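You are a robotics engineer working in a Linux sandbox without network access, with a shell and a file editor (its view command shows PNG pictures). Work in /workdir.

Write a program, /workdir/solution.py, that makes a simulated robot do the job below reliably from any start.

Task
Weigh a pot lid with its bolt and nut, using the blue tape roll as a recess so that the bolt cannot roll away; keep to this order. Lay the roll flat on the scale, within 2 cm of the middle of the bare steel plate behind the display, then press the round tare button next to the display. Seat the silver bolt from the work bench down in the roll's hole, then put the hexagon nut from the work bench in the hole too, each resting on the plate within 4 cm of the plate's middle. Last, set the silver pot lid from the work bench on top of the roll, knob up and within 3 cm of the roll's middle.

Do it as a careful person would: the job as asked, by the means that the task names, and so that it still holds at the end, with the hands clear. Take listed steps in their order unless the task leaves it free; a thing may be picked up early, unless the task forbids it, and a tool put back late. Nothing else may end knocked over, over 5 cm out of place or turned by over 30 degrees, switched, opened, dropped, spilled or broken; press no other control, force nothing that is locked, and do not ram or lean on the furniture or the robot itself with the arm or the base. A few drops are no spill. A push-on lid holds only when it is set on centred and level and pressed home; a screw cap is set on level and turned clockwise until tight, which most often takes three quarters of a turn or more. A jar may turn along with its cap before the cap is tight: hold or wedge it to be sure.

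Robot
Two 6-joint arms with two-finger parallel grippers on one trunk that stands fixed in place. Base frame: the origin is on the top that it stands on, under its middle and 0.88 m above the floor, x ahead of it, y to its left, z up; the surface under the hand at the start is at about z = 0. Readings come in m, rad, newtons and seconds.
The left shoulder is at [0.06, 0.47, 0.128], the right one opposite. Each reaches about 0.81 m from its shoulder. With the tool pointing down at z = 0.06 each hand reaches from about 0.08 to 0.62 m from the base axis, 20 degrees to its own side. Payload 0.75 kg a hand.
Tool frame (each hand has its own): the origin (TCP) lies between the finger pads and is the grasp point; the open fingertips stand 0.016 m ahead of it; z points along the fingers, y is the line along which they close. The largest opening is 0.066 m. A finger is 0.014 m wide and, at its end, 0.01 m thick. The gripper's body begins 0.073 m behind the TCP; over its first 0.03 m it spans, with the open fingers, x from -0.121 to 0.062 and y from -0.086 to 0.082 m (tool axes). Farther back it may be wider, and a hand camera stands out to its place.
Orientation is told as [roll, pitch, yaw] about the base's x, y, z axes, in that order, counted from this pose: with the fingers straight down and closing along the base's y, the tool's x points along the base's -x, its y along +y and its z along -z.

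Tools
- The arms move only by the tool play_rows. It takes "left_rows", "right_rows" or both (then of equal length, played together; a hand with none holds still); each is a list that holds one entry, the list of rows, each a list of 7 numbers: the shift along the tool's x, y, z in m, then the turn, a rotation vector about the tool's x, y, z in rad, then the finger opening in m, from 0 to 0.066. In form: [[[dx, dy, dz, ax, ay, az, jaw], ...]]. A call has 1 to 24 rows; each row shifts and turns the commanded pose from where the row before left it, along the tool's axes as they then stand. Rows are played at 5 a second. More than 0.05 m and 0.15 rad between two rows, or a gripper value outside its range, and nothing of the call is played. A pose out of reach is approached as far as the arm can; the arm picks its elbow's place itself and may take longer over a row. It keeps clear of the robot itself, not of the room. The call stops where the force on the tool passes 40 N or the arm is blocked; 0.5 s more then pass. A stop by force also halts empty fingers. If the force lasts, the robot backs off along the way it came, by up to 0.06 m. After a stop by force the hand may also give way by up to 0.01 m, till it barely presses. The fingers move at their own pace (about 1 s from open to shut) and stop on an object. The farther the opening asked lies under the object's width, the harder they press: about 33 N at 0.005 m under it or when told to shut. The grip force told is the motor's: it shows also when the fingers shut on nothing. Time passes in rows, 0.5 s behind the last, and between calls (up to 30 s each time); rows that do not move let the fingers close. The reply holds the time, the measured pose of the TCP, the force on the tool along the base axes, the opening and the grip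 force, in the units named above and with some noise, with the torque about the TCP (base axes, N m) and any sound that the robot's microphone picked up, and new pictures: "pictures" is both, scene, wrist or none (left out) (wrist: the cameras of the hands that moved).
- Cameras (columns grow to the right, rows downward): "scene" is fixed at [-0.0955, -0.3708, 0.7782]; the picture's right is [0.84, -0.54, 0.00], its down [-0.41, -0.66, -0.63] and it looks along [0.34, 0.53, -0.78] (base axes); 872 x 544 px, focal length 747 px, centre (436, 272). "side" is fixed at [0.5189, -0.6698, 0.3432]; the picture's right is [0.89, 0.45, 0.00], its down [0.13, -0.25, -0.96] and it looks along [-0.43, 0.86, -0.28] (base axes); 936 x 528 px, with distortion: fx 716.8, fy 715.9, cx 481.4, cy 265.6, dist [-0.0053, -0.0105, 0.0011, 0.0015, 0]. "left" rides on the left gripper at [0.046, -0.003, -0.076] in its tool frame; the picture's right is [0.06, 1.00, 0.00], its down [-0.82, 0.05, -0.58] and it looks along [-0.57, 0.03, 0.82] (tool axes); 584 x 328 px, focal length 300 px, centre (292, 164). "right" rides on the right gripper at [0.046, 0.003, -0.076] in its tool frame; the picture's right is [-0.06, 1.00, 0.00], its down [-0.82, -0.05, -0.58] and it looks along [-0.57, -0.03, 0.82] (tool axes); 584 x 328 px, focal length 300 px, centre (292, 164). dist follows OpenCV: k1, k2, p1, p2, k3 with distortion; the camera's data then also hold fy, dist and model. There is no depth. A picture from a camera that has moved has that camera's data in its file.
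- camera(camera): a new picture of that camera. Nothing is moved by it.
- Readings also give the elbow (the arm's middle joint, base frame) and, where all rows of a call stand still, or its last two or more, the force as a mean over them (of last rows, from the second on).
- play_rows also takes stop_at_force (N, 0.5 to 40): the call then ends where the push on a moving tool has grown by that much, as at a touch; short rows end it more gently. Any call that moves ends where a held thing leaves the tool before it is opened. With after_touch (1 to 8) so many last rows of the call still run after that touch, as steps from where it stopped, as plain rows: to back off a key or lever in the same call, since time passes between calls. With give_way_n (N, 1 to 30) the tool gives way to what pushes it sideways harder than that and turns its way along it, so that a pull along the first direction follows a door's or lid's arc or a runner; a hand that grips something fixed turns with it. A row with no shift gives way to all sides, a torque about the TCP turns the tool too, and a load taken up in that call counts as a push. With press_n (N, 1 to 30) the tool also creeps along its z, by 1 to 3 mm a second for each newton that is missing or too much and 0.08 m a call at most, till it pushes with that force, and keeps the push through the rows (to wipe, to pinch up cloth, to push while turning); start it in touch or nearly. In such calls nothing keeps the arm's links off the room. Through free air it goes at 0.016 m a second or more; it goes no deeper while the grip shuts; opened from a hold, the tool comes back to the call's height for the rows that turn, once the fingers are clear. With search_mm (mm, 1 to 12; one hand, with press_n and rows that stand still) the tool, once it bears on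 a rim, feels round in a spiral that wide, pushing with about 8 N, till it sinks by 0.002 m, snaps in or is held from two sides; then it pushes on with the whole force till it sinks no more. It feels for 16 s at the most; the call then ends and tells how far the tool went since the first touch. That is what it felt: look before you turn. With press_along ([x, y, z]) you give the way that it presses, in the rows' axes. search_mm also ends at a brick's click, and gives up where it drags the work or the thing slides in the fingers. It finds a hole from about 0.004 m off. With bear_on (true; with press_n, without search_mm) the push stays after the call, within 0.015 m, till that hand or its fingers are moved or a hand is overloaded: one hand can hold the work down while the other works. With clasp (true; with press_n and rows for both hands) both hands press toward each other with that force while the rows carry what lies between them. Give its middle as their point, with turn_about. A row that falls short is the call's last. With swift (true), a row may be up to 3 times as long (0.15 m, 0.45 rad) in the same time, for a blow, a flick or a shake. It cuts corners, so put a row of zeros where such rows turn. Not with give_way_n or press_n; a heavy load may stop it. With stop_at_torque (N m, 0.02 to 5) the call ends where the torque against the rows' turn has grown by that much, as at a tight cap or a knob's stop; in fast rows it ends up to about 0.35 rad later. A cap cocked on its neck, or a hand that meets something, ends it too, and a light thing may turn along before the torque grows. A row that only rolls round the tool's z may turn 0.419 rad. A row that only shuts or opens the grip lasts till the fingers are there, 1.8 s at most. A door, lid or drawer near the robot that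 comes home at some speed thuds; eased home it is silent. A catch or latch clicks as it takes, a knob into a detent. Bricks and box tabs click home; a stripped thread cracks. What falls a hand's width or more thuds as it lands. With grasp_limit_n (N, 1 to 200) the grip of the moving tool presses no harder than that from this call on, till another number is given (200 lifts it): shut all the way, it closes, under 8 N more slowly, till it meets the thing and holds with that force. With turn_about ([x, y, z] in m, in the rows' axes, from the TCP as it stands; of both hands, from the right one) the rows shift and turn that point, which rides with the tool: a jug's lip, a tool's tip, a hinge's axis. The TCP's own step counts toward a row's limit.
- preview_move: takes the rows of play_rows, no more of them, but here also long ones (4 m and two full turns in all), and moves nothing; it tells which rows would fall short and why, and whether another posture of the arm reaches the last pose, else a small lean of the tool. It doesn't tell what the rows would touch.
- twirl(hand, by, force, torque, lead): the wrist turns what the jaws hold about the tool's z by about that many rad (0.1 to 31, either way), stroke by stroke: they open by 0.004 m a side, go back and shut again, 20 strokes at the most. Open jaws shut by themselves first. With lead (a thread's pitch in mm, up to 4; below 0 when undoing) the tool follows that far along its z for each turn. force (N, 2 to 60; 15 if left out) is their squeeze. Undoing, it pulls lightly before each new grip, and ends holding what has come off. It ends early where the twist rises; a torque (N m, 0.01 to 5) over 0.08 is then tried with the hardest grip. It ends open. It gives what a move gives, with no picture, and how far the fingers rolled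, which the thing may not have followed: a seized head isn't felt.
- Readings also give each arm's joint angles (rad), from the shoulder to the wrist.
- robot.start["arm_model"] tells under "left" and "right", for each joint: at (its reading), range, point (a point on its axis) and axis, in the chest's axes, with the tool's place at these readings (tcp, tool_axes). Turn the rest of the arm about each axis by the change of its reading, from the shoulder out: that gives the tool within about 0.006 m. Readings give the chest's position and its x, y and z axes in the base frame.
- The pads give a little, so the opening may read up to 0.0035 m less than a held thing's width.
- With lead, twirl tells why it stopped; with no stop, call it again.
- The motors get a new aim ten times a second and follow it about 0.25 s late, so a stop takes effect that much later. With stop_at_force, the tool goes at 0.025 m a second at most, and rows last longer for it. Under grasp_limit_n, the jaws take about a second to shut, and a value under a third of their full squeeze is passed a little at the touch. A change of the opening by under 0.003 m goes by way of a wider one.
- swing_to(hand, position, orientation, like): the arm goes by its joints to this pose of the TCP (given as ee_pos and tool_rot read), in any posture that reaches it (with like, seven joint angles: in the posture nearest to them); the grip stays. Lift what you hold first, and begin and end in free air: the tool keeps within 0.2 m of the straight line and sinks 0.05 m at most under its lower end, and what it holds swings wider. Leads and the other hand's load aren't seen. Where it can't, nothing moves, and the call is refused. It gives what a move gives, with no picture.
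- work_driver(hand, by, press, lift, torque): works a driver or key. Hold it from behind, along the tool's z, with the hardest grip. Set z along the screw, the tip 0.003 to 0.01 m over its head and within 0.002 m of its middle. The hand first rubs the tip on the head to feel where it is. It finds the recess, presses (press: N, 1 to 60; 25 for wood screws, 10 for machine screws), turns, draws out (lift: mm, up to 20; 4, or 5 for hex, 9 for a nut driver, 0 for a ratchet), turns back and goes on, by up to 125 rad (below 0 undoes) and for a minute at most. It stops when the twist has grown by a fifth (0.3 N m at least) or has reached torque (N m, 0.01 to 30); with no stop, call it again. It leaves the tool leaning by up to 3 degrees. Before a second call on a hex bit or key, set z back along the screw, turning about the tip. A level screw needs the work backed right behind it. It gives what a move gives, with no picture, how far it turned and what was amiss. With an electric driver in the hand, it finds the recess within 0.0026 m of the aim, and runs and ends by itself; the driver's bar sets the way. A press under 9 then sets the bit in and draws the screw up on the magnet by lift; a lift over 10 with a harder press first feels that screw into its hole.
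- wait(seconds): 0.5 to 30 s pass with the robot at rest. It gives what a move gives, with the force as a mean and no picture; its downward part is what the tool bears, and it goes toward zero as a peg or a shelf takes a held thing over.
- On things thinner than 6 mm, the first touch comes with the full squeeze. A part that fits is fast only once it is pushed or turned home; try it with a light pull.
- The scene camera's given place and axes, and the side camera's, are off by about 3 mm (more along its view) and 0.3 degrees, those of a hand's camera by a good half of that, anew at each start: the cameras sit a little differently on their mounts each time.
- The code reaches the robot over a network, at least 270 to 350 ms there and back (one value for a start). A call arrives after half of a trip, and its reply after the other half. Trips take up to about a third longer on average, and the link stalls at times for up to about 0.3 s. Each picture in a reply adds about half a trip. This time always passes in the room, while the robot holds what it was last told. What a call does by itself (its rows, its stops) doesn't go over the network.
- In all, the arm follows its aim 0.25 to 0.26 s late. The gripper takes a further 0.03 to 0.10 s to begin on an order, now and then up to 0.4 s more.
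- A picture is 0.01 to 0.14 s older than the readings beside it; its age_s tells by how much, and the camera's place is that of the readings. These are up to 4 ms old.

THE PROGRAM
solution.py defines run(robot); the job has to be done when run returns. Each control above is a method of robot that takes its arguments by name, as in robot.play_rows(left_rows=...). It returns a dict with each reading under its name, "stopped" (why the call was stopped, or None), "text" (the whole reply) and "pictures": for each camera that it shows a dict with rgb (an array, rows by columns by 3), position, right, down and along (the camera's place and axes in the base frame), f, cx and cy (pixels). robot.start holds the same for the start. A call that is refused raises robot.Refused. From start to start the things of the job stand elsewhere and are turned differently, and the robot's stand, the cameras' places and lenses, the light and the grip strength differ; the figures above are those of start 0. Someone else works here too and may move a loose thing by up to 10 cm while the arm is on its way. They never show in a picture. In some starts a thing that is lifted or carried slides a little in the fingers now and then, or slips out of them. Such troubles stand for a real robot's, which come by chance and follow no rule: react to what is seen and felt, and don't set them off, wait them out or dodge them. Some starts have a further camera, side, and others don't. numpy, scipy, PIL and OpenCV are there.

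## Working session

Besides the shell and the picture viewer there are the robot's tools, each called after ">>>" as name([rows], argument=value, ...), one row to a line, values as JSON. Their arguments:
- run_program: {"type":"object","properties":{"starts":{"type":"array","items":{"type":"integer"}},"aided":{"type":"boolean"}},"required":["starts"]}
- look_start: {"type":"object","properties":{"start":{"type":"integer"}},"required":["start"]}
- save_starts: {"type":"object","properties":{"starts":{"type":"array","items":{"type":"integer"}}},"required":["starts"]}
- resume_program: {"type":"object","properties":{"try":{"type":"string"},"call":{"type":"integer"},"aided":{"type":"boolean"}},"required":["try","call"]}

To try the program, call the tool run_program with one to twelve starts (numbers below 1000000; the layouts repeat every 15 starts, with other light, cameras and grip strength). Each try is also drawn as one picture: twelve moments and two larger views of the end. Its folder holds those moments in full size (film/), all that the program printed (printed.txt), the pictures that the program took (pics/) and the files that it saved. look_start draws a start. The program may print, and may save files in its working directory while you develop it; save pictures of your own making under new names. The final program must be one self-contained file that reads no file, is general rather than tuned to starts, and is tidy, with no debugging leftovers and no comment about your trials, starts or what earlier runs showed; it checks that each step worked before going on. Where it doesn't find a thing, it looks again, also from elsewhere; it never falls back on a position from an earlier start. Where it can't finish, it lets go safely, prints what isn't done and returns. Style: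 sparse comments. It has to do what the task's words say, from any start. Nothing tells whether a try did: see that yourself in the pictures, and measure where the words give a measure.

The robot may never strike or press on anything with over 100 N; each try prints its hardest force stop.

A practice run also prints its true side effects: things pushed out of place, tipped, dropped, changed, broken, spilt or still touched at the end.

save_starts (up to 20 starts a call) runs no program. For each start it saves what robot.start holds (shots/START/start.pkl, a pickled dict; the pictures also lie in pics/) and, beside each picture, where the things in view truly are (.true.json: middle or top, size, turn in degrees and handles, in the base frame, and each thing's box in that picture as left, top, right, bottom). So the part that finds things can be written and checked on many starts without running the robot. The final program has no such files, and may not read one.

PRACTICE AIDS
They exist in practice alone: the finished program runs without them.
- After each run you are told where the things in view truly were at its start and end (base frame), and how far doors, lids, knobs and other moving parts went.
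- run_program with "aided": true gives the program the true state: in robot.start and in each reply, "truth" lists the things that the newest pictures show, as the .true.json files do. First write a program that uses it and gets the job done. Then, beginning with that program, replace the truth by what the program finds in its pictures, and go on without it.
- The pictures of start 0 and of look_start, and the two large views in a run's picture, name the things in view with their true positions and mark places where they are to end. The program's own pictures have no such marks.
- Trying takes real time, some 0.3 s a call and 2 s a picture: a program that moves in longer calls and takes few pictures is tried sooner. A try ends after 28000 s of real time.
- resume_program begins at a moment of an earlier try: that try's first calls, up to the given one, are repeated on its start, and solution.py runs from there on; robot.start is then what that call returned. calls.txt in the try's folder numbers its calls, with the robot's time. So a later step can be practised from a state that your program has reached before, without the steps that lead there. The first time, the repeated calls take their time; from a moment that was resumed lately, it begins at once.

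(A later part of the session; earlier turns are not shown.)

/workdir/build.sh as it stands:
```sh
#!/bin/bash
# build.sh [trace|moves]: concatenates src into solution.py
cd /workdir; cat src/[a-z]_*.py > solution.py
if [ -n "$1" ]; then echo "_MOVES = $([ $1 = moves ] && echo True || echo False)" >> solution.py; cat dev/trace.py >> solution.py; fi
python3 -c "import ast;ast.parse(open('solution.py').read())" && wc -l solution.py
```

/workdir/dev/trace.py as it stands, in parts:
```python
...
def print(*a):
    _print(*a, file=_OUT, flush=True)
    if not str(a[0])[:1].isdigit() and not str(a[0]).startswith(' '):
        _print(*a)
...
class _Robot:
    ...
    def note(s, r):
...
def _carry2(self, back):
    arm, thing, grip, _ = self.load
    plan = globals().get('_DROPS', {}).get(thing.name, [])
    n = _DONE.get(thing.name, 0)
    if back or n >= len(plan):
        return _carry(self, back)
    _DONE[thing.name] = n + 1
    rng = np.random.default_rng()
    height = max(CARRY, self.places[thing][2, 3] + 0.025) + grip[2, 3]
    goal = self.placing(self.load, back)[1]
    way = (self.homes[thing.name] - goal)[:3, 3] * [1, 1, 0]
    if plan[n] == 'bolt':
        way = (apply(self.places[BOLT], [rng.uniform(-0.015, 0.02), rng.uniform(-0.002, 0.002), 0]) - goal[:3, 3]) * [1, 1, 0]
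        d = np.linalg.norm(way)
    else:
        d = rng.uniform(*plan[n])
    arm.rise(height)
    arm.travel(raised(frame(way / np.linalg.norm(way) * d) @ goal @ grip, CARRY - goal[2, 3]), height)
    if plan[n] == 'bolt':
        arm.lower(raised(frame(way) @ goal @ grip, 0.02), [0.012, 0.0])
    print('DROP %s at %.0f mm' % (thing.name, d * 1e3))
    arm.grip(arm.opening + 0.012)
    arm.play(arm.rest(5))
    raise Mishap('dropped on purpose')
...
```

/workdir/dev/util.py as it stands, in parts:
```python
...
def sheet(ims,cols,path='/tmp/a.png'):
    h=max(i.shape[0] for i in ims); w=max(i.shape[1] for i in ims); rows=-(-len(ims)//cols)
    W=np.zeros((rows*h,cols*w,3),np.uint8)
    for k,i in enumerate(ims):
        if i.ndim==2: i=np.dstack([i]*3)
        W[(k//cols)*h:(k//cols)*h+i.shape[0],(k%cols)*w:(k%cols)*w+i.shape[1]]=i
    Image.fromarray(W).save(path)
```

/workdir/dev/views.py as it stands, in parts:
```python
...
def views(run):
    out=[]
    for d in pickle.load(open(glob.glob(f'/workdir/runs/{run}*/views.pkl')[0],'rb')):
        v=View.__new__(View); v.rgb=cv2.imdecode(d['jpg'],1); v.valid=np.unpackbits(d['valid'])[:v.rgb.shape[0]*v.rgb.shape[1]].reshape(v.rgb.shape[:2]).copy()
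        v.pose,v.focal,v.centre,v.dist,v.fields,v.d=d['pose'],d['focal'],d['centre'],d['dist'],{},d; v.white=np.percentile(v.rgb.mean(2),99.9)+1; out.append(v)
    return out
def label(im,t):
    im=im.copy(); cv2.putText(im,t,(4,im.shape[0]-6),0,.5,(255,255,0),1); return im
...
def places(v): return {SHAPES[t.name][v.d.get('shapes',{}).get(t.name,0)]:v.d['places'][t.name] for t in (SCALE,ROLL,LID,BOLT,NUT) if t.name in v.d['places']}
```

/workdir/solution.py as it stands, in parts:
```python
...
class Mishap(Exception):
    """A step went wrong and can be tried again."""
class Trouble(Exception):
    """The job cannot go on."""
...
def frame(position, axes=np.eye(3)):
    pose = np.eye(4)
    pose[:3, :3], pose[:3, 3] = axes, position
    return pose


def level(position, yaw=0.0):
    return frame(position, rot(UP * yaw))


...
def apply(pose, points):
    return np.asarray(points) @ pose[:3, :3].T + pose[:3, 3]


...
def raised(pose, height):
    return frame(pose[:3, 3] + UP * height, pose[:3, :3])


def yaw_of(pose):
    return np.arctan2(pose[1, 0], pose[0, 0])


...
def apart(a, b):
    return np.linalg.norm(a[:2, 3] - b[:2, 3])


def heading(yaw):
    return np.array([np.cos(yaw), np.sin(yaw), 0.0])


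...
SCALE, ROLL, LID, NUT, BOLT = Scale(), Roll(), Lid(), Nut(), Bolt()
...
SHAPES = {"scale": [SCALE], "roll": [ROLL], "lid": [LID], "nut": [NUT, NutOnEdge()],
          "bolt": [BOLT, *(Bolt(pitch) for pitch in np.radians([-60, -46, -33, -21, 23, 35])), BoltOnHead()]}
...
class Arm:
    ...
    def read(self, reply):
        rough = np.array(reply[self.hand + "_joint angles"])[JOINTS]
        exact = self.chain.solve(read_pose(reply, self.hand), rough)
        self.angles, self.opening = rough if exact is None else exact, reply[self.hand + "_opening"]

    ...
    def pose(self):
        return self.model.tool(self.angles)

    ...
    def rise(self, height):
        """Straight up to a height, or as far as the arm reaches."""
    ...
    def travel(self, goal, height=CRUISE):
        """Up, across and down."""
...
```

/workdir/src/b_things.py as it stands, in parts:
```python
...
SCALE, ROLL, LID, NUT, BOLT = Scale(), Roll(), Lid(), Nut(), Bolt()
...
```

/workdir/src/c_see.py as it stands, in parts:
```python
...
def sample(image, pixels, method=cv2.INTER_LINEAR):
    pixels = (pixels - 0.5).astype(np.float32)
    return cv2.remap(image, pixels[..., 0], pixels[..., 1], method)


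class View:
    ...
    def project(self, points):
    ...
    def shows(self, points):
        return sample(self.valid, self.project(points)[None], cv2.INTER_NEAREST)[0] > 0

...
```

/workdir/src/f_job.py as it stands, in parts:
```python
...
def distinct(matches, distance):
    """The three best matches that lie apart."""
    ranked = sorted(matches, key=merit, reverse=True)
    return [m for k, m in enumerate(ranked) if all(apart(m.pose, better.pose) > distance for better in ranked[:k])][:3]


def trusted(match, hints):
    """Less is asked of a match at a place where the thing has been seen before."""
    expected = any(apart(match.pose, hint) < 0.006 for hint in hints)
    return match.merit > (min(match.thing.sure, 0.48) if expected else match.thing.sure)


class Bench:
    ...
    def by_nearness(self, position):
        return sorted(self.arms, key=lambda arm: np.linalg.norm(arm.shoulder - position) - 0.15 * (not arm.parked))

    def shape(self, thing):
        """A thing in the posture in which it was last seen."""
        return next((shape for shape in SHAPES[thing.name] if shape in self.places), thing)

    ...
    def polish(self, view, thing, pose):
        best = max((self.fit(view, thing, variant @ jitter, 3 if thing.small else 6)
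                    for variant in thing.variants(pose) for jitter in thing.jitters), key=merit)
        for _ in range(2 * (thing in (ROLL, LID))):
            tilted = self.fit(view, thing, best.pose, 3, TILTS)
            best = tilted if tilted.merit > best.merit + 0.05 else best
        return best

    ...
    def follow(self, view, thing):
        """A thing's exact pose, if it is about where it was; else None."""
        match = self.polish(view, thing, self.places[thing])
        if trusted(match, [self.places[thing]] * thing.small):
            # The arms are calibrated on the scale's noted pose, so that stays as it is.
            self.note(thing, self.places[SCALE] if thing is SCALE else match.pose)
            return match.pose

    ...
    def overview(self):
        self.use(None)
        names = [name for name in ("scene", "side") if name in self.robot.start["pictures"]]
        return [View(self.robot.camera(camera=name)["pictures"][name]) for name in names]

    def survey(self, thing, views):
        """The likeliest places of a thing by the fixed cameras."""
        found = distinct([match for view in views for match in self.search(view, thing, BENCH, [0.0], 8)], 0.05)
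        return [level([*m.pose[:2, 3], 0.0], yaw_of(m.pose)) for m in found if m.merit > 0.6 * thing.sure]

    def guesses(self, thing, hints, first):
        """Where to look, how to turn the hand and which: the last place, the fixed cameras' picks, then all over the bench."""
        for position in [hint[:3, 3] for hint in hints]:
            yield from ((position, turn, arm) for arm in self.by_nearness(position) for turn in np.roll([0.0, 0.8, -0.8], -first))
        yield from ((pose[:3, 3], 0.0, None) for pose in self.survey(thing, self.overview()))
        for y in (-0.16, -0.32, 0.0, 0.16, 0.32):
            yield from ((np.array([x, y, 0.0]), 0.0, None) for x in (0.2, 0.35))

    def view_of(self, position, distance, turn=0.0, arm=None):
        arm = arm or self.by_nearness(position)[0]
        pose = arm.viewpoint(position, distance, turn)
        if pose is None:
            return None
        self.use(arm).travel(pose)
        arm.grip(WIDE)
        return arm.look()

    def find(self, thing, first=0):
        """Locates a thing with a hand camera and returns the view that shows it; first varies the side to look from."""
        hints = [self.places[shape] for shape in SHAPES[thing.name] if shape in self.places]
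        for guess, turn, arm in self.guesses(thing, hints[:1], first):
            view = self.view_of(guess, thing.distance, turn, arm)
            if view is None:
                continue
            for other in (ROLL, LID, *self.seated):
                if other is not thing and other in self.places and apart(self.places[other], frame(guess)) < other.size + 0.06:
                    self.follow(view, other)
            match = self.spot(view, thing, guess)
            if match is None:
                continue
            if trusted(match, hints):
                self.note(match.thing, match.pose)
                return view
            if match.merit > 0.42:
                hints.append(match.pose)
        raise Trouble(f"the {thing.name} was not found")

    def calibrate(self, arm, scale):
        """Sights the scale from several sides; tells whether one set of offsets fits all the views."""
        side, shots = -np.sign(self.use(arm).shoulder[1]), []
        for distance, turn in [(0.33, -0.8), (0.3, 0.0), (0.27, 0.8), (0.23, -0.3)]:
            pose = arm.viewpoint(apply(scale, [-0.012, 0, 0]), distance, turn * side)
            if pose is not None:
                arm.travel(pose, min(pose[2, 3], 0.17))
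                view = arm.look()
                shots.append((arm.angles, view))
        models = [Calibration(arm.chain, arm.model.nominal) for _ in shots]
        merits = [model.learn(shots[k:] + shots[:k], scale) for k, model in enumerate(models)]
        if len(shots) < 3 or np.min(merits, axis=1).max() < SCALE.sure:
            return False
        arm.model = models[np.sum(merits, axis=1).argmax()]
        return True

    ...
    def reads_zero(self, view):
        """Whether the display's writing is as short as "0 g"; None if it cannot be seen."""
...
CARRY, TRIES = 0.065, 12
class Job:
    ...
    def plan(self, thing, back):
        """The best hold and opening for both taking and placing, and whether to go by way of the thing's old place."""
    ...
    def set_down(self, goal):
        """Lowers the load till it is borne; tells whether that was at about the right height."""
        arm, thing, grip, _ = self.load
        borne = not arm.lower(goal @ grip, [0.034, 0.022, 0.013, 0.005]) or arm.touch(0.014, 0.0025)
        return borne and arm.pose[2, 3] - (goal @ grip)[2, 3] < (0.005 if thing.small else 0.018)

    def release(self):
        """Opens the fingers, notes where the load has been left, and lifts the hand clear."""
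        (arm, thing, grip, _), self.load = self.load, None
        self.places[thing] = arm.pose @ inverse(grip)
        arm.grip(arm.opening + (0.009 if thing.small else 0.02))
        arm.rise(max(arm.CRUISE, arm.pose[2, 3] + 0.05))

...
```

```bash
cd /workdir && python3 - <<'E'
p='src/f_job.py'; s=open(p).read()
old=s[s.index("    def guesses(self"):s.index("    def view_of(self")]
s=s.replace(old,'''    def sides(self, pose, first=0):
        return product([pose[:3, 3]], self.by_nearness(pose[:3, 3]), np.roll([0.0, 0.8, -0.8], -first))

    def guesses(self, thing, glimpses, first):
        """Where to look and how: the last place, the fixed cameras' picks, the whole bench, what was glimpsed."""
        if self.shape(thing) in self.places:
            yield from self.sides(self.places[self.shape(thing)], first)
        yield from ((pose[:3, 3], None, 0.0) for pose in self.survey(thing, self.overview()))
        for y, x in product((-0.16, -0.32, 0.0, 0.16, 0.32), (0.2, 0.35)):
            yield np.array([x, y, 0.0]), None, 0.0
        for glimpse in distinct(glimpses, 0.02):
            yield from self.sides(glimpse.pose)

''')
old=s[s.index("    def find(self"):s.index("    def calibrate(self")]
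s=s.replace(old,'''    def find(self, thing, first=0):
        """Locates a thing with a hand camera and returns the view that shows it; first varies the side to look from."""
        known, glimpses = [self.places[shape] for shape in SHAPES[thing.name] if shape in self.places], []
        for guess, arm, turn in self.guesses(thing, glimpses, first):
            view = self.view_of(guess, thing.distance, turn, arm)
            if view is None:
                continue
            for other in (ROLL, LID, *self.seated):
                if other is not thing and other in self.places and apart(self.places[other], frame(guess)) < other.size + 0.06:
                    self.follow(view, other)
            match = self.spot(view, thing, guess)
            if match and trusted(match, known + [glimpse.pose for glimpse in glimpses if glimpse.merit > 0.42]):
                self.note(match.thing, match.pose)
                return view
            glimpses += [match] if match else []
        raise Trouble(f"the {thing.name} was not found")

''')
open(p,'w').write(s)
p='dev/trace.py'; s=open(p).read()
s=s.replace('''    if plan[n] == 'bolt':
        way =''','''    if plan[n] in ('shank', 'rim'):
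        spot = apply(self.places[BOLT], [rng.uniform(-0.008, 0.016), 0, 0]) if plan[n] == 'shank' else self.places[ROLL][:3, 3] + 0.047 * heading(rng.uniform(1.5, 4.7))
        goal = level([*spot[:2], 0.029 if plan[n] == 'shank' else 0.043], yaw_of(goal))
        arm.rise(height)
        arm.travel(raised(goal @ grip, CARRY - goal[2, 3]), height)
        print('DROP %s on %s' % (thing.name, plan[n]), self.set_down(goal))
        self.release()
        self.places[thing] = level([*(self.places[ROLL][:2, 3] + rng.normal(0, 0.012, 2)), 0.06])
        raise Mishap('dropped on purpose')
    if plan[n] == 'bolt':
        way =''')
open(p,'w').write(s)
E
./build.sh trace && cat >> solution.py <<'E'
_NOSIDE=0.5
_DROPS={'nut':['shank','rim','shank']}
E
```

```text
1473 solution.py
```

>>> run_program(starts=[84,85,86,87,88,89], aided=true)

```text
start 84: the program ran to its end; ended at 392 s after 151 calls; force stops 0; side effects: none; picture: runs/024_start84/film.png
truly, at the start (base frame, m): masking tape middle [0.339, -0.249, 0.013], turned -163.0 degrees; kitchen scale pan top [0.323, -0.031, 0.018], turned -90.0 degrees; kitchen scale tare button middle [0.219, -0.086, 0.019], slid to -0.0 (shut 0.0, open 0.002); bolt middle [0.197, -0.246, 0.009], turned 164.0 degrees; nut middle [0.235, 0.084, 0.004], turned 128.0 degrees; metal lid middle [0.35, 0.17, 0.031], turned -90.0 degrees; kitchen scale middle [0.305, -0.031, 0.009], turned -90.0 degrees; copper drum middle [0.588, -0.189, 0.072], turned -70.0 degrees; sanding block middle [0.27, 0.32, 0.015], turned -10.0 degrees; hand brush middle [0.4, 0.42, 0.039], turned -87.0 degrees
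truly, at the end (base frame, m): masking tape middle [0.317, -0.031, 0.031], turned -161.0 degrees; kitchen scale pan top [0.323, -0.031, 0.018], turned -90.0 degrees; kitchen scale tare button middle [0.219, -0.086, 0.019], slid to -0.0 (shut 0.0, open 0.002); bolt middle [0.317, -0.023, 0.027], turned -153.0 degrees; nut middle [0.313, -0.043, 0.026], turned -142.0 degrees; metal lid middle [0.316, -0.033, 0.058], turned -90.0 degrees; polish tin middle [0.265, 0.47, 0.014], turned -80.0 degrees; sanding block middle [0.27, 0.32, 0.015], turned -10.0 degrees; hand brush middle [0.4, 0.42, 0.039], turned -87.0 degrees; degreaser bottle trigger middle [0.375, 0.659, 0.18], turned to -0.0 degrees (shut 0.0, open 20.0); degreaser bottle middle [0.385, 0.63, 0.112], turned -70.0 degrees; index card middle [0.25, 0.65, 0.001], turned -86.0 degrees; ink pad middle [0.143, 0.675, 0.008], turned 0.0 degrees; copper drum middle [0.6, 0.44, 0.072], turned -90.0 degrees; pot handle middle [0.046, 0.703, 0.008], turned -81.0 degrees; copper drum middle [0.62, -0.508, 0.072], turned -20.0 degrees
truly, parts that move: kitchen scale tare button slides from 0 (shut) to 2 (open) mm: -0 at the start, -0 to 2 on the way, -0 at the end; degreaser bottle trigger turns from 0 (shut) to 20 (open) degrees: -0 at the start, -0 to -0 on the way, -0 at the end
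CAMERAS scene right left side
DROP nut on shank True
nut: dropped on purpose
Done.
END calls 151 time 392 real 512

start 85: the program ran to its end; ended at 368 s after 149 calls; force stops 0; side effects: none; picture: runs/024_start85/film.png
truly, at the start (base frame, m): masking tape middle [0.329, -0.281, 0.013], turned -35.0 degrees; kitchen scale pan top [0.323, -0.081, 0.018], turned -90.0 degrees; kitchen scale tare button middle [0.219, -0.136, 0.019], slid to -0.0 (shut 0.0, open 0.002); bolt middle [0.195, -0.213, 0.009], turned -157.0 degrees; nut middle [0.238, 0.069, 0.004], turned -44.0 degrees; metal lid middle [0.35, 0.12, 0.031], turned -90.0 degrees; degreaser bottle trigger middle [0.375, 0.609, 0.18], turned to -0.0 degrees (shut 0.0, open 20.0); degreaser bottle middle [0.385, 0.58, 0.112], turned -70.0 degrees; hand brush middle [0.4, 0.37, 0.039], turned -87.0 degrees; copper drum middle [0.6, 0.39, 0.072], turned -90.0 degrees; polish tin middle [0.265, 0.42, 0.014], turned -80.0 degrees; index card middle [0.25, 0.6, 0.001], turned -86.0 degrees; copper drum middle [0.62, -0.558, 0.072], turned -20.0 degrees; copper drum middle [0.588, -0.239, 0.072], turned -70.0 degrees; sanding block middle [0.27, 0.27, 0.015], turned -10.0 degrees; rubber stamp middle [0.385, 0.73, 0.039], turned -90.0 degrees
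truly, at the end (base frame, m): masking tape middle [0.319, -0.077, 0.031], turned -30.0 degrees; kitchen scale pan top [0.323, -0.081, 0.018], turned -90.0 degrees; kitchen scale tare button middle [0.219, -0.136, 0.019], slid to -0.0 (shut 0.0, open 0.002); bolt middle [0.316, -0.07, 0.027], turned -155.0 degrees; nut middle [0.314, -0.086, 0.026], turned -158.0 degrees; metal lid middle [0.319, -0.077, 0.058], turned -90.0 degrees; polish tin middle [0.265, 0.42, 0.014], turned -80.0 degrees; degreaser bottle middle [0.385, 0.58, 0.112], turned -70.0 degrees; hand brush middle [0.4, 0.37, 0.039], turned -87.0 degrees; sanding block middle [0.27, 0.27, 0.015], turned -10.0 degrees; index card middle [0.25, 0.6, 0.001], turned -86.0 degrees; ink pad middle [0.143, 0.625, 0.008], turned 0.0 degrees; pot handle middle [0.046, 0.653, 0.008], turned -81.0 degrees; copper drum middle [0.6, 0.39, 0.072], turned -90.0 degrees; pot handle middle [-0.019, 0.649, 0.008], turned -90.0 degrees; steel parts dish middle [0.235, 0.76, 0.021], turned -90.0 degrees
truly, parts that move: kitchen scale tare button slides from 0 (shut) to 2 (open) mm: -0 at the start, -0 to 2 on the way, -0 at the end; degreaser bottle trigger turns from 0 (shut) to 20 (open) degrees: -0 at the start, -0 to -0 on the way, -0 at the end
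CAMERAS scene right left
DROP nut on shank True
nut: dropped on purpose
Done.
END calls 149 time 368 real 470

start 86: the program ran to its end; ended at 344 s after 148 calls; force stops 0; side effects: none; picture: runs/024_start86/film.png
truly, at the start (base frame, m): masking tape middle [0.327, -0.199, 0.013], turned 63.0 degrees; kitchen scale pan top [0.323, 0.019, 0.018], turned -90.0 degrees; kitchen scale tare button middle [0.219, -0.036, 0.019], slid to -0.0 (shut 0.0, open 0.002); bolt middle [0.206, -0.183, 0.009], turned -109.0 degrees; nut middle [0.239, 0.273, 0.004], turned 150.0 degrees; metal lid middle [0.356, 0.211, 0.031], turned 2.0 degrees; copper drum middle [0.588, -0.139, 0.072], turned -70.0 degrees; kitchen scale middle [0.305, 0.019, 0.009], turned -90.0 degrees; sanding block middle [0.27, 0.37, 0.015], turned -10.0 degrees; hand brush middle [0.4, 0.47, 0.039], turned -87.0 degrees; copper drum middle [0.62, -0.458, 0.072], turned -20.0 degrees; polish tin middle [0.265, 0.52, 0.014], turned -80.0 degrees
truly, at the end (base frame, m): masking tape middle [0.322, 0.017, 0.031], turned 75.0 degrees; kitchen scale pan top [0.323, 0.019, 0.018], turned -90.0 degrees; kitchen scale tare button middle [0.219, -0.036, 0.019], slid to -0.0 (shut 0.0, open 0.002); bolt middle [0.317, 0.023, 0.027], turned -151.0 degrees; nut middle [0.32, -0.007, 0.022], turned -79.0 degrees; metal lid middle [0.323, 0.017, 0.058], turned 3.0 degrees; sanding block middle [0.27, 0.37, 0.015], turned -10.0 degrees; polish tin middle [0.265, 0.52, 0.014], turned -80.0 degrees; hand brush middle [0.4, 0.47, 0.039], turned -87.0 degrees; degreaser bottle middle [0.385, 0.68, 0.112], turned -70.0 degrees; index card middle [0.25, 0.7, 0.001], turned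 -86.0 degrees; ink pad middle [0.143, 0.725, 0.008], turned 0.0 degrees; copper drum middle [0.6, 0.49, 0.072], turned -90.0 degrees; copper drum middle [0.62, -0.458, 0.072], turned -20.0 degrees
truly, parts that move: kitchen scale tare button slides from 0 (shut) to 2 (open) mm: -0 at the start, -0 to 2 on the way, -0 at the end; degreaser bottle trigger turns from 0 (shut) to 20 (open) degrees: -0 at the start, -0 to -0 on the way, -0 at the end
CAMERAS scene right left
DROP nut on shank True
nut: dropped on purpose
Done.
END calls 148 time 343 real 432

start 87: the program ran to its end; ended at 365 s after 146 calls; force stops 0; side effects: none; picture: runs/024_start87/film.png
truly, at the start (base frame, m): masking tape middle [0.321, -0.25, 0.013], turned -160.0 degrees; kitchen scale pan top [0.323, -0.081, 0.018], turned -90.0 degrees; kitchen scale tare button middle [0.219, -0.136, 0.019], slid to -0.0 (shut 0.0, open 0.002); bolt middle [0.206, -0.27, 0.009], turned 114.0 degrees; nut middle [0.188, 0.028, 0.004], turned 175.0 degrees; metal lid middle [0.35, 0.12, 0.031], turned -90.0 degrees; kitchen scale middle [0.305, -0.081, 0.009], turned -90.0 degrees; sanding block middle [0.27, 0.27, 0.015], turned -10.0 degrees; copper drum middle [0.62, -0.558, 0.072], turned -20.0 degrees; copper drum middle [0.588, -0.239, 0.072], turned -70.0 degrees; hand brush middle [0.4, 0.37, 0.039], turned -87.0 degrees
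truly, at the end (base frame, m): masking tape middle [0.322, -0.079, 0.031], turned -157.0 degrees; kitchen scale pan top [0.323, -0.081, 0.018], turned -90.0 degrees; kitchen scale tare button middle [0.219, -0.136, 0.019], slid to -0.0 (shut 0.0, open 0.002); bolt middle [0.316, -0.073, 0.027], turned 25.0 degrees; nut middle [0.32, -0.055, 0.026], turned -156.0 degrees; metal lid middle [0.322, -0.079, 0.058], turned -75.0 degrees; polish tin middle [0.265, 0.42, 0.014], turned -80.0 degrees; degreaser bottle middle [0.385, 0.58, 0.112], turned -70.0 degrees; hand brush middle [0.4, 0.37, 0.039], turned -87.0 degrees; sanding block middle [0.27, 0.27, 0.015], turned -10.0 degrees; copper drum middle [0.6, 0.39, 0.072], turned -90.0 degrees; kitchen scale middle [0.305, -0.081, 0.009], turned -90.0 degrees; copper drum middle [0.588, -0.239, 0.072], turned -70.0 degrees
truly, parts that move: kitchen scale tare button slides from 0 (shut) to 2 (open) mm: -0 at the start, -0 to 2 on the way, -0 at the end
CAMERAS scene right left side
DROP nut on shank True
nut: dropped on purpose
Done.
END calls 146 time 364 real 466

start 88: the program ran to its end; ended at 361 s after 153 calls; force stops 0; side effects: none; picture: runs/024_start88/film.png
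truly, at the start (base frame, m): masking tape middle [0.331, -0.214, 0.013], turned -164.0 degrees; kitchen scale pan top [0.323, -0.031, 0.018], turned -90.0 degrees; kitchen scale tare button middle [0.219, -0.086, 0.019], slid to -0.0 (shut 0.0, open 0.002); bolt middle [0.213, -0.194, 0.009], turned 90.0 degrees; nut middle [0.237, 0.181, 0.004], turned 119.0 degrees; metal lid middle [0.35, 0.17, 0.031], turned -90.0 degrees; kitchen scale middle [0.305, -0.031, 0.009], turned -90.0 degrees; copper drum middle [0.588, -0.189, 0.072], turned -70.0 degrees; sanding block middle [0.27, 0.32, 0.015], turned -10.0 degrees; hand brush middle [0.4, 0.42, 0.039], turned -87.0 degrees; copper drum middle [0.62, -0.508, 0.072], turned -20.0 degrees
truly, at the end (base frame, m): masking tape middle [0.322, -0.031, 0.031], turned -149.0 degrees; kitchen scale pan top [0.323, -0.031, 0.018], turned -90.0 degrees; kitchen scale tare button middle [0.219, -0.086, 0.019], slid to -0.0 (shut 0.0, open 0.002); bolt middle [0.316, -0.023, 0.027], turned 26.0 degrees; nut middle [0.345, -0.041, 0.022], turned 8.0 degrees; metal lid middle [0.32, -0.033, 0.058], turned -90.0 degrees; polish tin middle [0.265, 0.47, 0.014], turned -80.0 degrees; sanding block middle [0.27, 0.32, 0.015], turned -10.0 degrees; hand brush middle [0.4, 0.42, 0.039], turned -87.0 degrees; degreaser bottle trigger middle [0.375, 0.659, 0.18], turned to -0.0 degrees (shut 0.0, open 20.0); degreaser bottle middle [0.385, 0.63, 0.112], turned -70.0 degrees; index card middle [0.25, 0.65, 0.001], turned -86.0 degrees; ink pad middle [0.143, 0.675, 0.008], turned 0.0 degrees; copper drum middle [0.6, 0.44, 0.072], turned -90.0 degrees; pot handle middle [0.046, 0.703, 0.008], turned -81.0 degrees; copper drum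 middle [0.62, -0.508, 0.072], turned -20.0 degrees
truly, parts that move: kitchen scale tare button slides from 0 (shut) to 2 (open) mm: -0 at the start, -0 to 2 on the way, -0 at the end; degreaser bottle trigger turns from 0 (shut) to 20 (open) degrees: -0 at the start, -0 to -0 on the way, -0 at the end
CAMERAS scene right left
roll: it is no longer there
DROP nut on shank True
nut: dropped on purpose
Done.
END calls 153 time 360 real 453

start 89: the program ran to its end; ended at 433 s after 172 calls; force stops 0; side effects: none; picture: runs/024_start89/film.png
truly, at the start (base frame, m): masking tape middle [0.336, -0.199, 0.013], turned -172.0 degrees; kitchen scale pan top [0.323, -0.031, 0.018], turned -90.0 degrees; kitchen scale tare button middle [0.219, -0.086, 0.019], slid to -0.0 (shut 0.0, open 0.002); bolt middle [0.205, -0.23, 0.009], turned 49.0 degrees; nut middle [0.231, 0.217, 0.004], turned -2.0 degrees; metal lid middle [0.35, 0.17, 0.031], turned -90.0 degrees; kitchen scale middle [0.305, -0.031, 0.009], turned -90.0 degrees; copper drum middle [0.588, -0.189, 0.072], turned -70.0 degrees; sanding block middle [0.27, 0.32, 0.015], turned -10.0 degrees; hand brush middle [0.4, 0.42, 0.039], turned -87.0 degrees; copper drum middle [0.62, -0.508, 0.072], turned -20.0 degrees
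truly, at the end (base frame, m): masking tape middle [0.322, -0.032, 0.031], turned -175.0 degrees; kitchen scale pan top [0.323, -0.031, 0.018], turned -90.0 degrees; kitchen scale tare button middle [0.219, -0.086, 0.019], slid to -0.0 (shut 0.0, open 0.002); bolt middle [0.32, -0.025, 0.024], turned 25.0 degrees; nut middle [0.338, -0.032, 0.026], turned 36.0 degrees; metal lid middle [0.323, -0.032, 0.058], turned -90.0 degrees; polish tin middle [0.265, 0.47, 0.014], turned -80.0 degrees; sanding block middle [0.27, 0.32, 0.015], turned -10.0 degrees; hand brush middle [0.4, 0.42, 0.039], turned -87.0 degrees; degreaser bottle trigger middle [0.375, 0.659, 0.18], turned to -0.0 degrees (shut 0.0, open 20.0); degreaser bottle middle [0.385, 0.63, 0.112], turned -70.0 degrees; index card middle [0.25, 0.65, 0.001], turned -86.0 degrees; ink pad middle [0.143, 0.675, 0.008], turned 0.0 degrees; copper drum middle [0.6, 0.44, 0.072], turned -90.0 degrees; pot handle middle [0.046, 0.703, 0.008], turned -81.0 degrees; copper drum middle [0.62, -0.508, 0.072], turned -20.0 degrees
truly, parts that move: kitchen scale tare button slides from 0 (shut) to 2 (open) mm: -0 at the start, -0 to 2 on the way, -0 at the end; degreaser bottle trigger turns from 0 (shut) to 20 (open) degrees: -0 at the start, -0 to -0 on the way, -0 at the end
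CAMERAS scene right left side
bolt: it slipped out of the fingers
DROP nut on shank False
nut: dropped on purpose
Done.
END calls 172 time 433 real 538
```

```bash
cd /workdir; for s in 84 85 86 87 88 89; do awk '/DROP nut/{p=1} p' runs/024_start$s/trace.txt | grep "spot.*nut" | cut -c1-150; echo; done; ./build.sh; python3 -m pyflakes solution.py 2>&1 | head; awk 'length>120{n++} length>130{m++} END{print n, m}' solution.py
```

```text
124 spot V22 nut -> M1([311.5 -44.3 18.3 y38 t0] m0.61 l0.84) true [310.4 -44.9 22.0 y-142 t0] t90

121 spot V20 nut -> M1([316.4 -84.3 18.5 y24 t0] m0.56 l0.81) true [315.8 -83.3 22.0 y-158 t0] t90
123 spot V21 nut -> M1([315.8 -84.8 17.8 y24 t0] m0.51 l0.74) true [315.8 -83.3 22.0 y-158 t0] t90

121 spot V20 nut -> M0([317.7 -10.1 18.6 y41 t0] m0.75 l0.73) true [317.5 -10.6 18.0 y-79 t0] t180

119 spot V22 nut -> M1([319.7 -56.9 18.5 y21 t0] m0.69 l0.87) true [319.3 -57.9 22.0 y-156 t0] t90

127 spot V22 nut -> M0([338.4 -49.9 18.4 y7 t0] m0.64 l0.79) true [339.4 -49.9 18.0 y8 t0] t180

137 spot V25 nut -> M1([334.5 -28.5 18.0 y38 t0] m0.57 l0.84) true [333.8 -28.8 22.0 y36 t0] t90
139 spot V26 nut -> M1([410.1 0.1 17.0 y90 t0] m0.41 l0.70) true [333.8 -28.8 22.0 y36 t0] t90
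141 spot V27 nut -> M0([334.6 -32.4 18.3 y44 t0] m0.46 l0.70) true [333.8 -28.8 22.0 y36 t0] t90
145 spot V28 nut -> M1([334.0 -27.6 19.1 y37 t0] m0.60 l0.80) true [333.8 -28.8 22.0 y36 t0] t90

1268 solution.py
python3.13: No module named pyflakes
32 8
```

```bash
cd /workdir && grep -h "MOVED.*kitchen scale" runs/*/trace.txt | head; python3 - <<'E'
import glob,re,numpy as np
on,bench,tilt,off=[],[],[],[]
for p in glob.glob('/workdir/runs/0[12]*/trace.txt'):
    if p.split('/')[3][:3]<'014': continue
    for l in open(p):
        m=re.match(r'\d+ spot V\d+ lid -> M0\(\[(\S+) (\S+) (\S+) y\S+ t(\d+)\] m(\S+) .* true \[(\S+) (\S+) (\S+) y\S+ t0\] t(\d+)',l)
        if m:
            x,y,z,t,me,X,Y,Z,T=map(float,m.groups())
            if T<2 and me>.5:
                (on if Z>20 else bench).append(z-Z)
                if Z>20: tilt.append(t); off.append(np.hypot(x-X,y-Y))
print('on roll',len(on),np.percentile(on,[0,5,50,95,100]).round(1),'bench',len(bench),np.percentile(bench,[0,5,50,95,100]).round(1),'tilt',max(tilt),'off',np.percentile(off,[50,100]).round(1))
E
awk 'length>120{print FILENAME":"FNR": "length}' src/*.py | tr '\n' ' '
```

```text
   MOVED 436 kitchen scale [0.305, -0.081, 0.009] -> [0.305, -0.074, 0.009] tilt 0
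   MOVED 554 kitchen scale [0.302, -0.061, 0.009] -> [0.298, -0.056, 0.009] tilt 0
on roll 47 [1.3 1.5 1.9 2.3 2.3] bench 71 [0.9 1.1 2.1 4.  4.5] tilt 1.0 off [0.7 1.6]
src/b_things.py:74: 129 src/b_things.py:110: 123 src/b_things.py:128: 130 src/b_things.py:152: 124 src/b_things.py:163: 125 src/b_things.py:164: 132 src/b_things.py:174: 140 src/b_things.py:188: 126 src/b_things.py:193: 130 src/b_things.py:197: 129 src/c_see.py:97: 121 src/d_kin.py:71: 125 src/d_kin.py:74: 125 src/d_kin.py:75: 126 src/e_arm.py:13: 122 src/e_arm.py:95: 127 src/e_arm.py:138: 125 src/f_job.py:80: 129 src/f_job.py:93: 132 src/f_job.py:107: 129 src/f_job.py:108: 127 src/f_job.py:109: 127 src/f_job.py:170: 127 src/f_job.py:206: 125 src/f_job.py:251: 129 src/f_job.py:278: 136 src/f_job.py:279: 135 src/f_job.py:297: 137 src/f_job.py:301: 134 src/f_job.py:340: 125 src/f_job.py:415: 126 src/f_job.py:464: 134 
```

```bash
cd /workdir && grep -h "reads_zero" runs/01[4-9]*/trace.txt runs/02*/trace.txt | awk '{print $NF}' | sort | uniq -c; grep -h "   cal " runs/01[4-9]*/trace.txt runs/02*/trace.txt | awk '{print $2}' | sort | uniq -c; cat runs/01[4-9]*/printed.txt runs/02*/printed.txt | grep -v "DROP\|on purpose\|CAMERAS\|END" | sort | uniq -c | sort -rn; grep -h "STOP" runs/01[4-9]*/trace.txt runs/02*/trace.txt | grep -v "left the tool" | cut -c1-160
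```

```text
     23 None
     54 True
    108 True
     57 Done.
     15 nut: it is no longer there
     13 bolt: it is no longer there
     11 bolt: the fingers met something
      9 roll: it is no longer there
      7 lid: it slipped out of the fingers
      7 bolt: it slipped out of the fingers
      6 EXTRA ["right joints allow a turn about the tool's z of: [2.967, -2.967]"]
      3 nut: the grasp missed
      3 nut: the fingers met something
      3 bolt: the grasp missed
      3 Stopped: the nut was not found. Not done: nut in the roll, lid on the roll.
      3 EXTRA ["right joints allow a turn about the tool's z of: [4.363, -1.571]"]
      2 roll: it slipped out of the fingers
      2 roll: it has been displaced
      2 right_opening: 0.0658
      2 right joints allow a turn about the tool's z of: [2.967, -2.967]
      2 lid: it is no longer there
      2 left_opening: 0.066
      2 chest position: [-0.0001, -0.0, 0.1282]
      2 Stopped: the bolt could not be put in its place. Not done: bolt in the roll, nut in the roll, lid on the roll.
      1 time: 5.7
      1 time: 45.4
      1 roll: the grasp missed
      1 right_tool_rot: [-0.011, -0.009, 1.046]
      1 right_tool_rot: [-0.005, -0.028, 1.056]
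      1 right_joint angles: [1.038, 0.915, 0.0, 0.281, -0.005, 1.918, -0.021]
      1 right_joint angles: [1.035, 0.452, 0.0, 1.279, -0.01, 1.401, -0.009]
      1 right_grip_force: 0.1
      1 right_grip_force: 0.0
      1 right_ft_torque: [0.19, -0.06, 0.07]
      1 right_ft_torque: [-0.34, 0.3, -0.04]
      1 right_elbow: [0.1979, -0.2349, 0.2635]
      1 right_elbow: [0.1555, -0.3103, 0.3717]
      1 right_ee_pos: [0.3447, 0.0108, 0.1741]
      1 right_ee_pos: [0.3081, -0.0562, 0.1245]
      1 right_contact_force: [-7.5, -13.6, -1.8]
      1 right_contact_force: [-4.8, -10.7, -2.2]
      1 right hand out of reach, approached as far as the arm can: row 2 (row 2: the arm is stretched; short by 0.008 m and 0.0 rad)
      1 left_tool_rot: [0.004, 0.016, 0.0]
      1 left_tool_rot: [0.003, 0.01, 0.002]
      1 left_joint angles: [0.288, -0.6, 0.0, 1.943, 0.0, 1.817, 0.286]
      1 left_joint angles: [0.286, -0.607, 0.0, 1.948, 0.0, 1.815, 0.286]
      1 left_grip_force: 0.1
      1 left_grip_force: 0.0
      1 left_ft_torque: [0.01, 0.29, 0.01]
      1 left_ft_torque: [-0.02, 0.06, 0.03]
      1 left_elbow: [-0.0576, 0.5041, 0.4077]
      1 left_elbow: [-0.0561, 0.5024, 0.4077]
      1 left_ee_pos: [0.2216, 0.4221, 0.2776]
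      1 left_ee_pos: [0.2204, 0.423, 0.2774]
      1 left_contact_force: [6.1, -3.6, 6.2]
      1 left_contact_force: [1.8, -0.2, 0.8]
      1 chest axes: [[1.0, 0.0, 0.0], [0.0, 1.0, 0.0], [0.0, 0.0, 1.0]] None
      1 chest axes: [[1.0, 0.0, 0.0], [0.0, 1.0, 0.0], [0.0, 0.0, 1.0]]
      1 bolt: stopped in row 1 (right hand): the force on the tool passed its limit at 40 N (the readings are from after the stop); the commanded pose is now the measured one
      1 [[-3.05, 3.05], [-1.82, 1.22], [0.03, 3.11], [-3.05, 3.05], [-1.83, 2.2], [-3.05, 3.05]]
      1 ['stopped', 'text', 'time', 'left_ee_pos', 'left_tool_rot', 'left_contact_force', 'left_ft_torque', 'left_opening', 'left_grip_force', 'left_joint angles', 'left_elbow', 'right_ee_pos', 'right_tool_rot', 'right_contact_force', 'right_ft_torque', 'right_opening', 'right_grip_force', 'right_joint angles', 'right_elbow', "right joints allow a turn about the tool's z of", 'chest position', 'chest axes', 'truth', 'pictures']
      1 Stopped: the roll could not be put in its place. Not done: nut in the roll, lid on the roll.
      1 Stopped: the nut could not be put in its place. Not done: nut in the roll, lid on the roll.
      1 EXTRA ["right joints allow a turn about the tool's z of: [5.061, -0.873]"]
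      1 EXTRA ["right joints allow a turn about the tool's z of: [2.269, -3.84]"]
      1 EXTRA ["right joints allow a turn about the tool's z of: [0.698, -5.236]"]
      1 60 0 0.12 True err [-0.6  0.2 -0.3 -5.3  0.8  4.8] q [ 1.04  0.46  1.29 -0.    1.4  -0.02] reach 0.518
      1 60 0 0.12 True err [-0.3  1.4 -0.7 -1.7  1.  -0.2] q [ 1.04  0.46  1.28  0.    1.4  -0.01] reach 0.518
      1 60 0 0.12 True err [ 1.1  0.6 -2.3 -4.5  0.3 -0.2] q [ 1.03  0.46  1.28 -0.    1.4  -0.01] reach 0.518
      1 60 0 0.12 True err [ 0.1 -1.  -0.1 -2.  -3.5  2.8] q [ 1.03  0.45  1.29 -0.    1.4  -0.02] reach 0.518
      1 60 0 0.12 True err [  2.5   0.6   4.5   2.3 -14.   -1.2] q [ 1.03  0.45  1.28 -0.01  1.4  -0.01] reach 0.518
      1 60 -16 0.12 True err [ 0.6 -0.5  0.4  3.   2.7 -6.3] q [ 1.03  0.71  0.88  0.    1.83 -0.01] reach 0.571
      1 30 24 0.12 True err [-0.5 -0.7  0.1 -0.9  1.6  1.4] q [ 1.14  0.23  1.71 -0.31  0.89  0.77] reach 0.442
      1 170 24 0.12 True err [ 1.4 -1.1  0.1  2.7 -0.4 -8.3] q [ 0.87  0.61  1.1   0.36  1.65 -2.1 ] reach 0.547
      1 120 24 0.15 True err [-1.5 -0.4 -0.8 -2.2  6.1  1.5] q [ 0.86  0.32  1.46  0.42  1.24 -1.35] reach 0.489
      1 120 24 0.12 True err [  1.3   1.1   4.8   9.8 -16.5  -1.9] q [ 0.86  0.34  1.52  0.43  1.15 -1.38] reach 0.477
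      1 120 24 0.075 True err [ 0.2  0.1  4.   5.1 -4.4  7.8] q [ 0.86  0.39  1.6   0.46  1.05 -1.45] reach 0.463
      1 -60 24 0.12 True err [ 0.5  1.1 -1.8 -4.9  0.3 -5. ] q [ 1.18  0.67  0.99 -0.33  1.74  2.22] reach 0.557
   STOP 179 stopped in row 1 (right hand): the force on the tool passed its limit at 40 N (the readings are from after the stop); the commanded pose is now the 
```

```bash
cd /workdir && for f in runs/01[4-9]*/trace.txt runs/02*/trace.txt; do n=$(grep -c "reads_zero.*None" $f); [ $n -gt 0 ] && echo -n "$(basename $(dirname $f)):$n "; done; echo; cat > dev/t32.py <<'E'
from dbg import *
import re
ims=[]
for f in sorted(glob.glob('/workdir/runs/0[12]*/trace.txt')):
    run=f.split('/')[3]
    ks=[int(m.group(1)) for m in re.finditer(r'reads_zero V(\d+) -> None',open(f).read())]
    if not ks or run<'014': continue
    V=views(run)
    for k in ks:
        v=V[k]; b=bench(v); m=b.polish(v,SCALE,b.places[SCALE])
        y, x = np.meshgrid(np.linspace(0.028, -0.028, 113), np.linspace(-0.0757, -0.0957, 41))
        points = apply(m.pose, np.dstack([x, y, np.full_like(x, SCALE.height)]))
        g=sample(v.rgb,v.project(points))[...,1]
        print(run,k,'merit %.2f shown %.2f'%(m.merit,v.shows(points.reshape(-1,3)).mean()),np.percentile(g,[2,75]))
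        if len(ims)<6: 
            im=v.rgb.copy(); im[v.valid==0]=im[v.valid==0]//2+np.uint8([0,40,0]); ims.append(label(cv2.resize(im,(400,225)),run+' V%d'%k))
sheet(ims,3)
E
cd dev; python3 t32.py
```

```text
014_start28:1 014_start29:1 014_start30:1 014_start31:1 014_start32:1 014_start33:1 014_start34:1 014_start35:1 015_start36:1 015_start37:1 015_start38:1 015_start39:1 015_start40:1 015_start41:1 015_start42:1 015_start43:1 017_start44:1 017_start50:1 017_start51:1 018_start53:1 018_start54:1 018_start57:1 020_start76:1 
014_start28 15 merit 0.88 shown 1.00 [ 71. 204.]
014_start29 17 merit 0.85 shown 0.00 [ 7. 17.]
014_start30 15 merit 0.84 shown 1.00 [ 81. 204.]
014_start31 15 merit 0.87 shown 1.00 [ 54. 228.]
014_start32 15 merit 0.87 shown 1.00 [ 66. 209.]
014_start33 15 merit 0.90 shown 1.00 [ 51. 173.]
014_start34 15 merit 0.89 shown 1.00 [ 53. 203.]
014_start35 15 merit 0.84 shown 0.00 [ 9. 22.]
015_start36 13 merit 0.85 shown 0.00 [12. 27.]
015_start37 13 merit 0.84 shown 1.00 [ 72. 213.]
015_start38 13 merit 0.89 shown 1.00 [ 58. 198.]
015_start39 15 merit 0.89 shown 1.00 [ 69. 198.]
015_start40 15 merit 0.85 shown 0.00 [16. 28.]
015_start41 15 merit 0.90 shown 1.00 [ 54. 179.]
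015_start42 17 merit 0.85 shown 1.00 [ 70. 214.]
015_start43 15 merit 0.83 shown 1.00 [ 69. 232.]
017_start44 24 merit 0.84 shown 0.00 [12. 26.]
017_start50 21 merit 0.82 shown 0.00 [13. 26.]
017_start51 22 merit 0.84 shown 0.00 [18. 36.]
018_start53 15 merit 0.82 shown 0.00 [12. 22.]
018_start54 13 merit 0.84 shown 0.00 [12. 26.]
018_start57 17 merit 0.83 shown 0.00 [13. 26.]
020_start76 15 merit 0.83 shown 0.00 [ 9. 23.]
```

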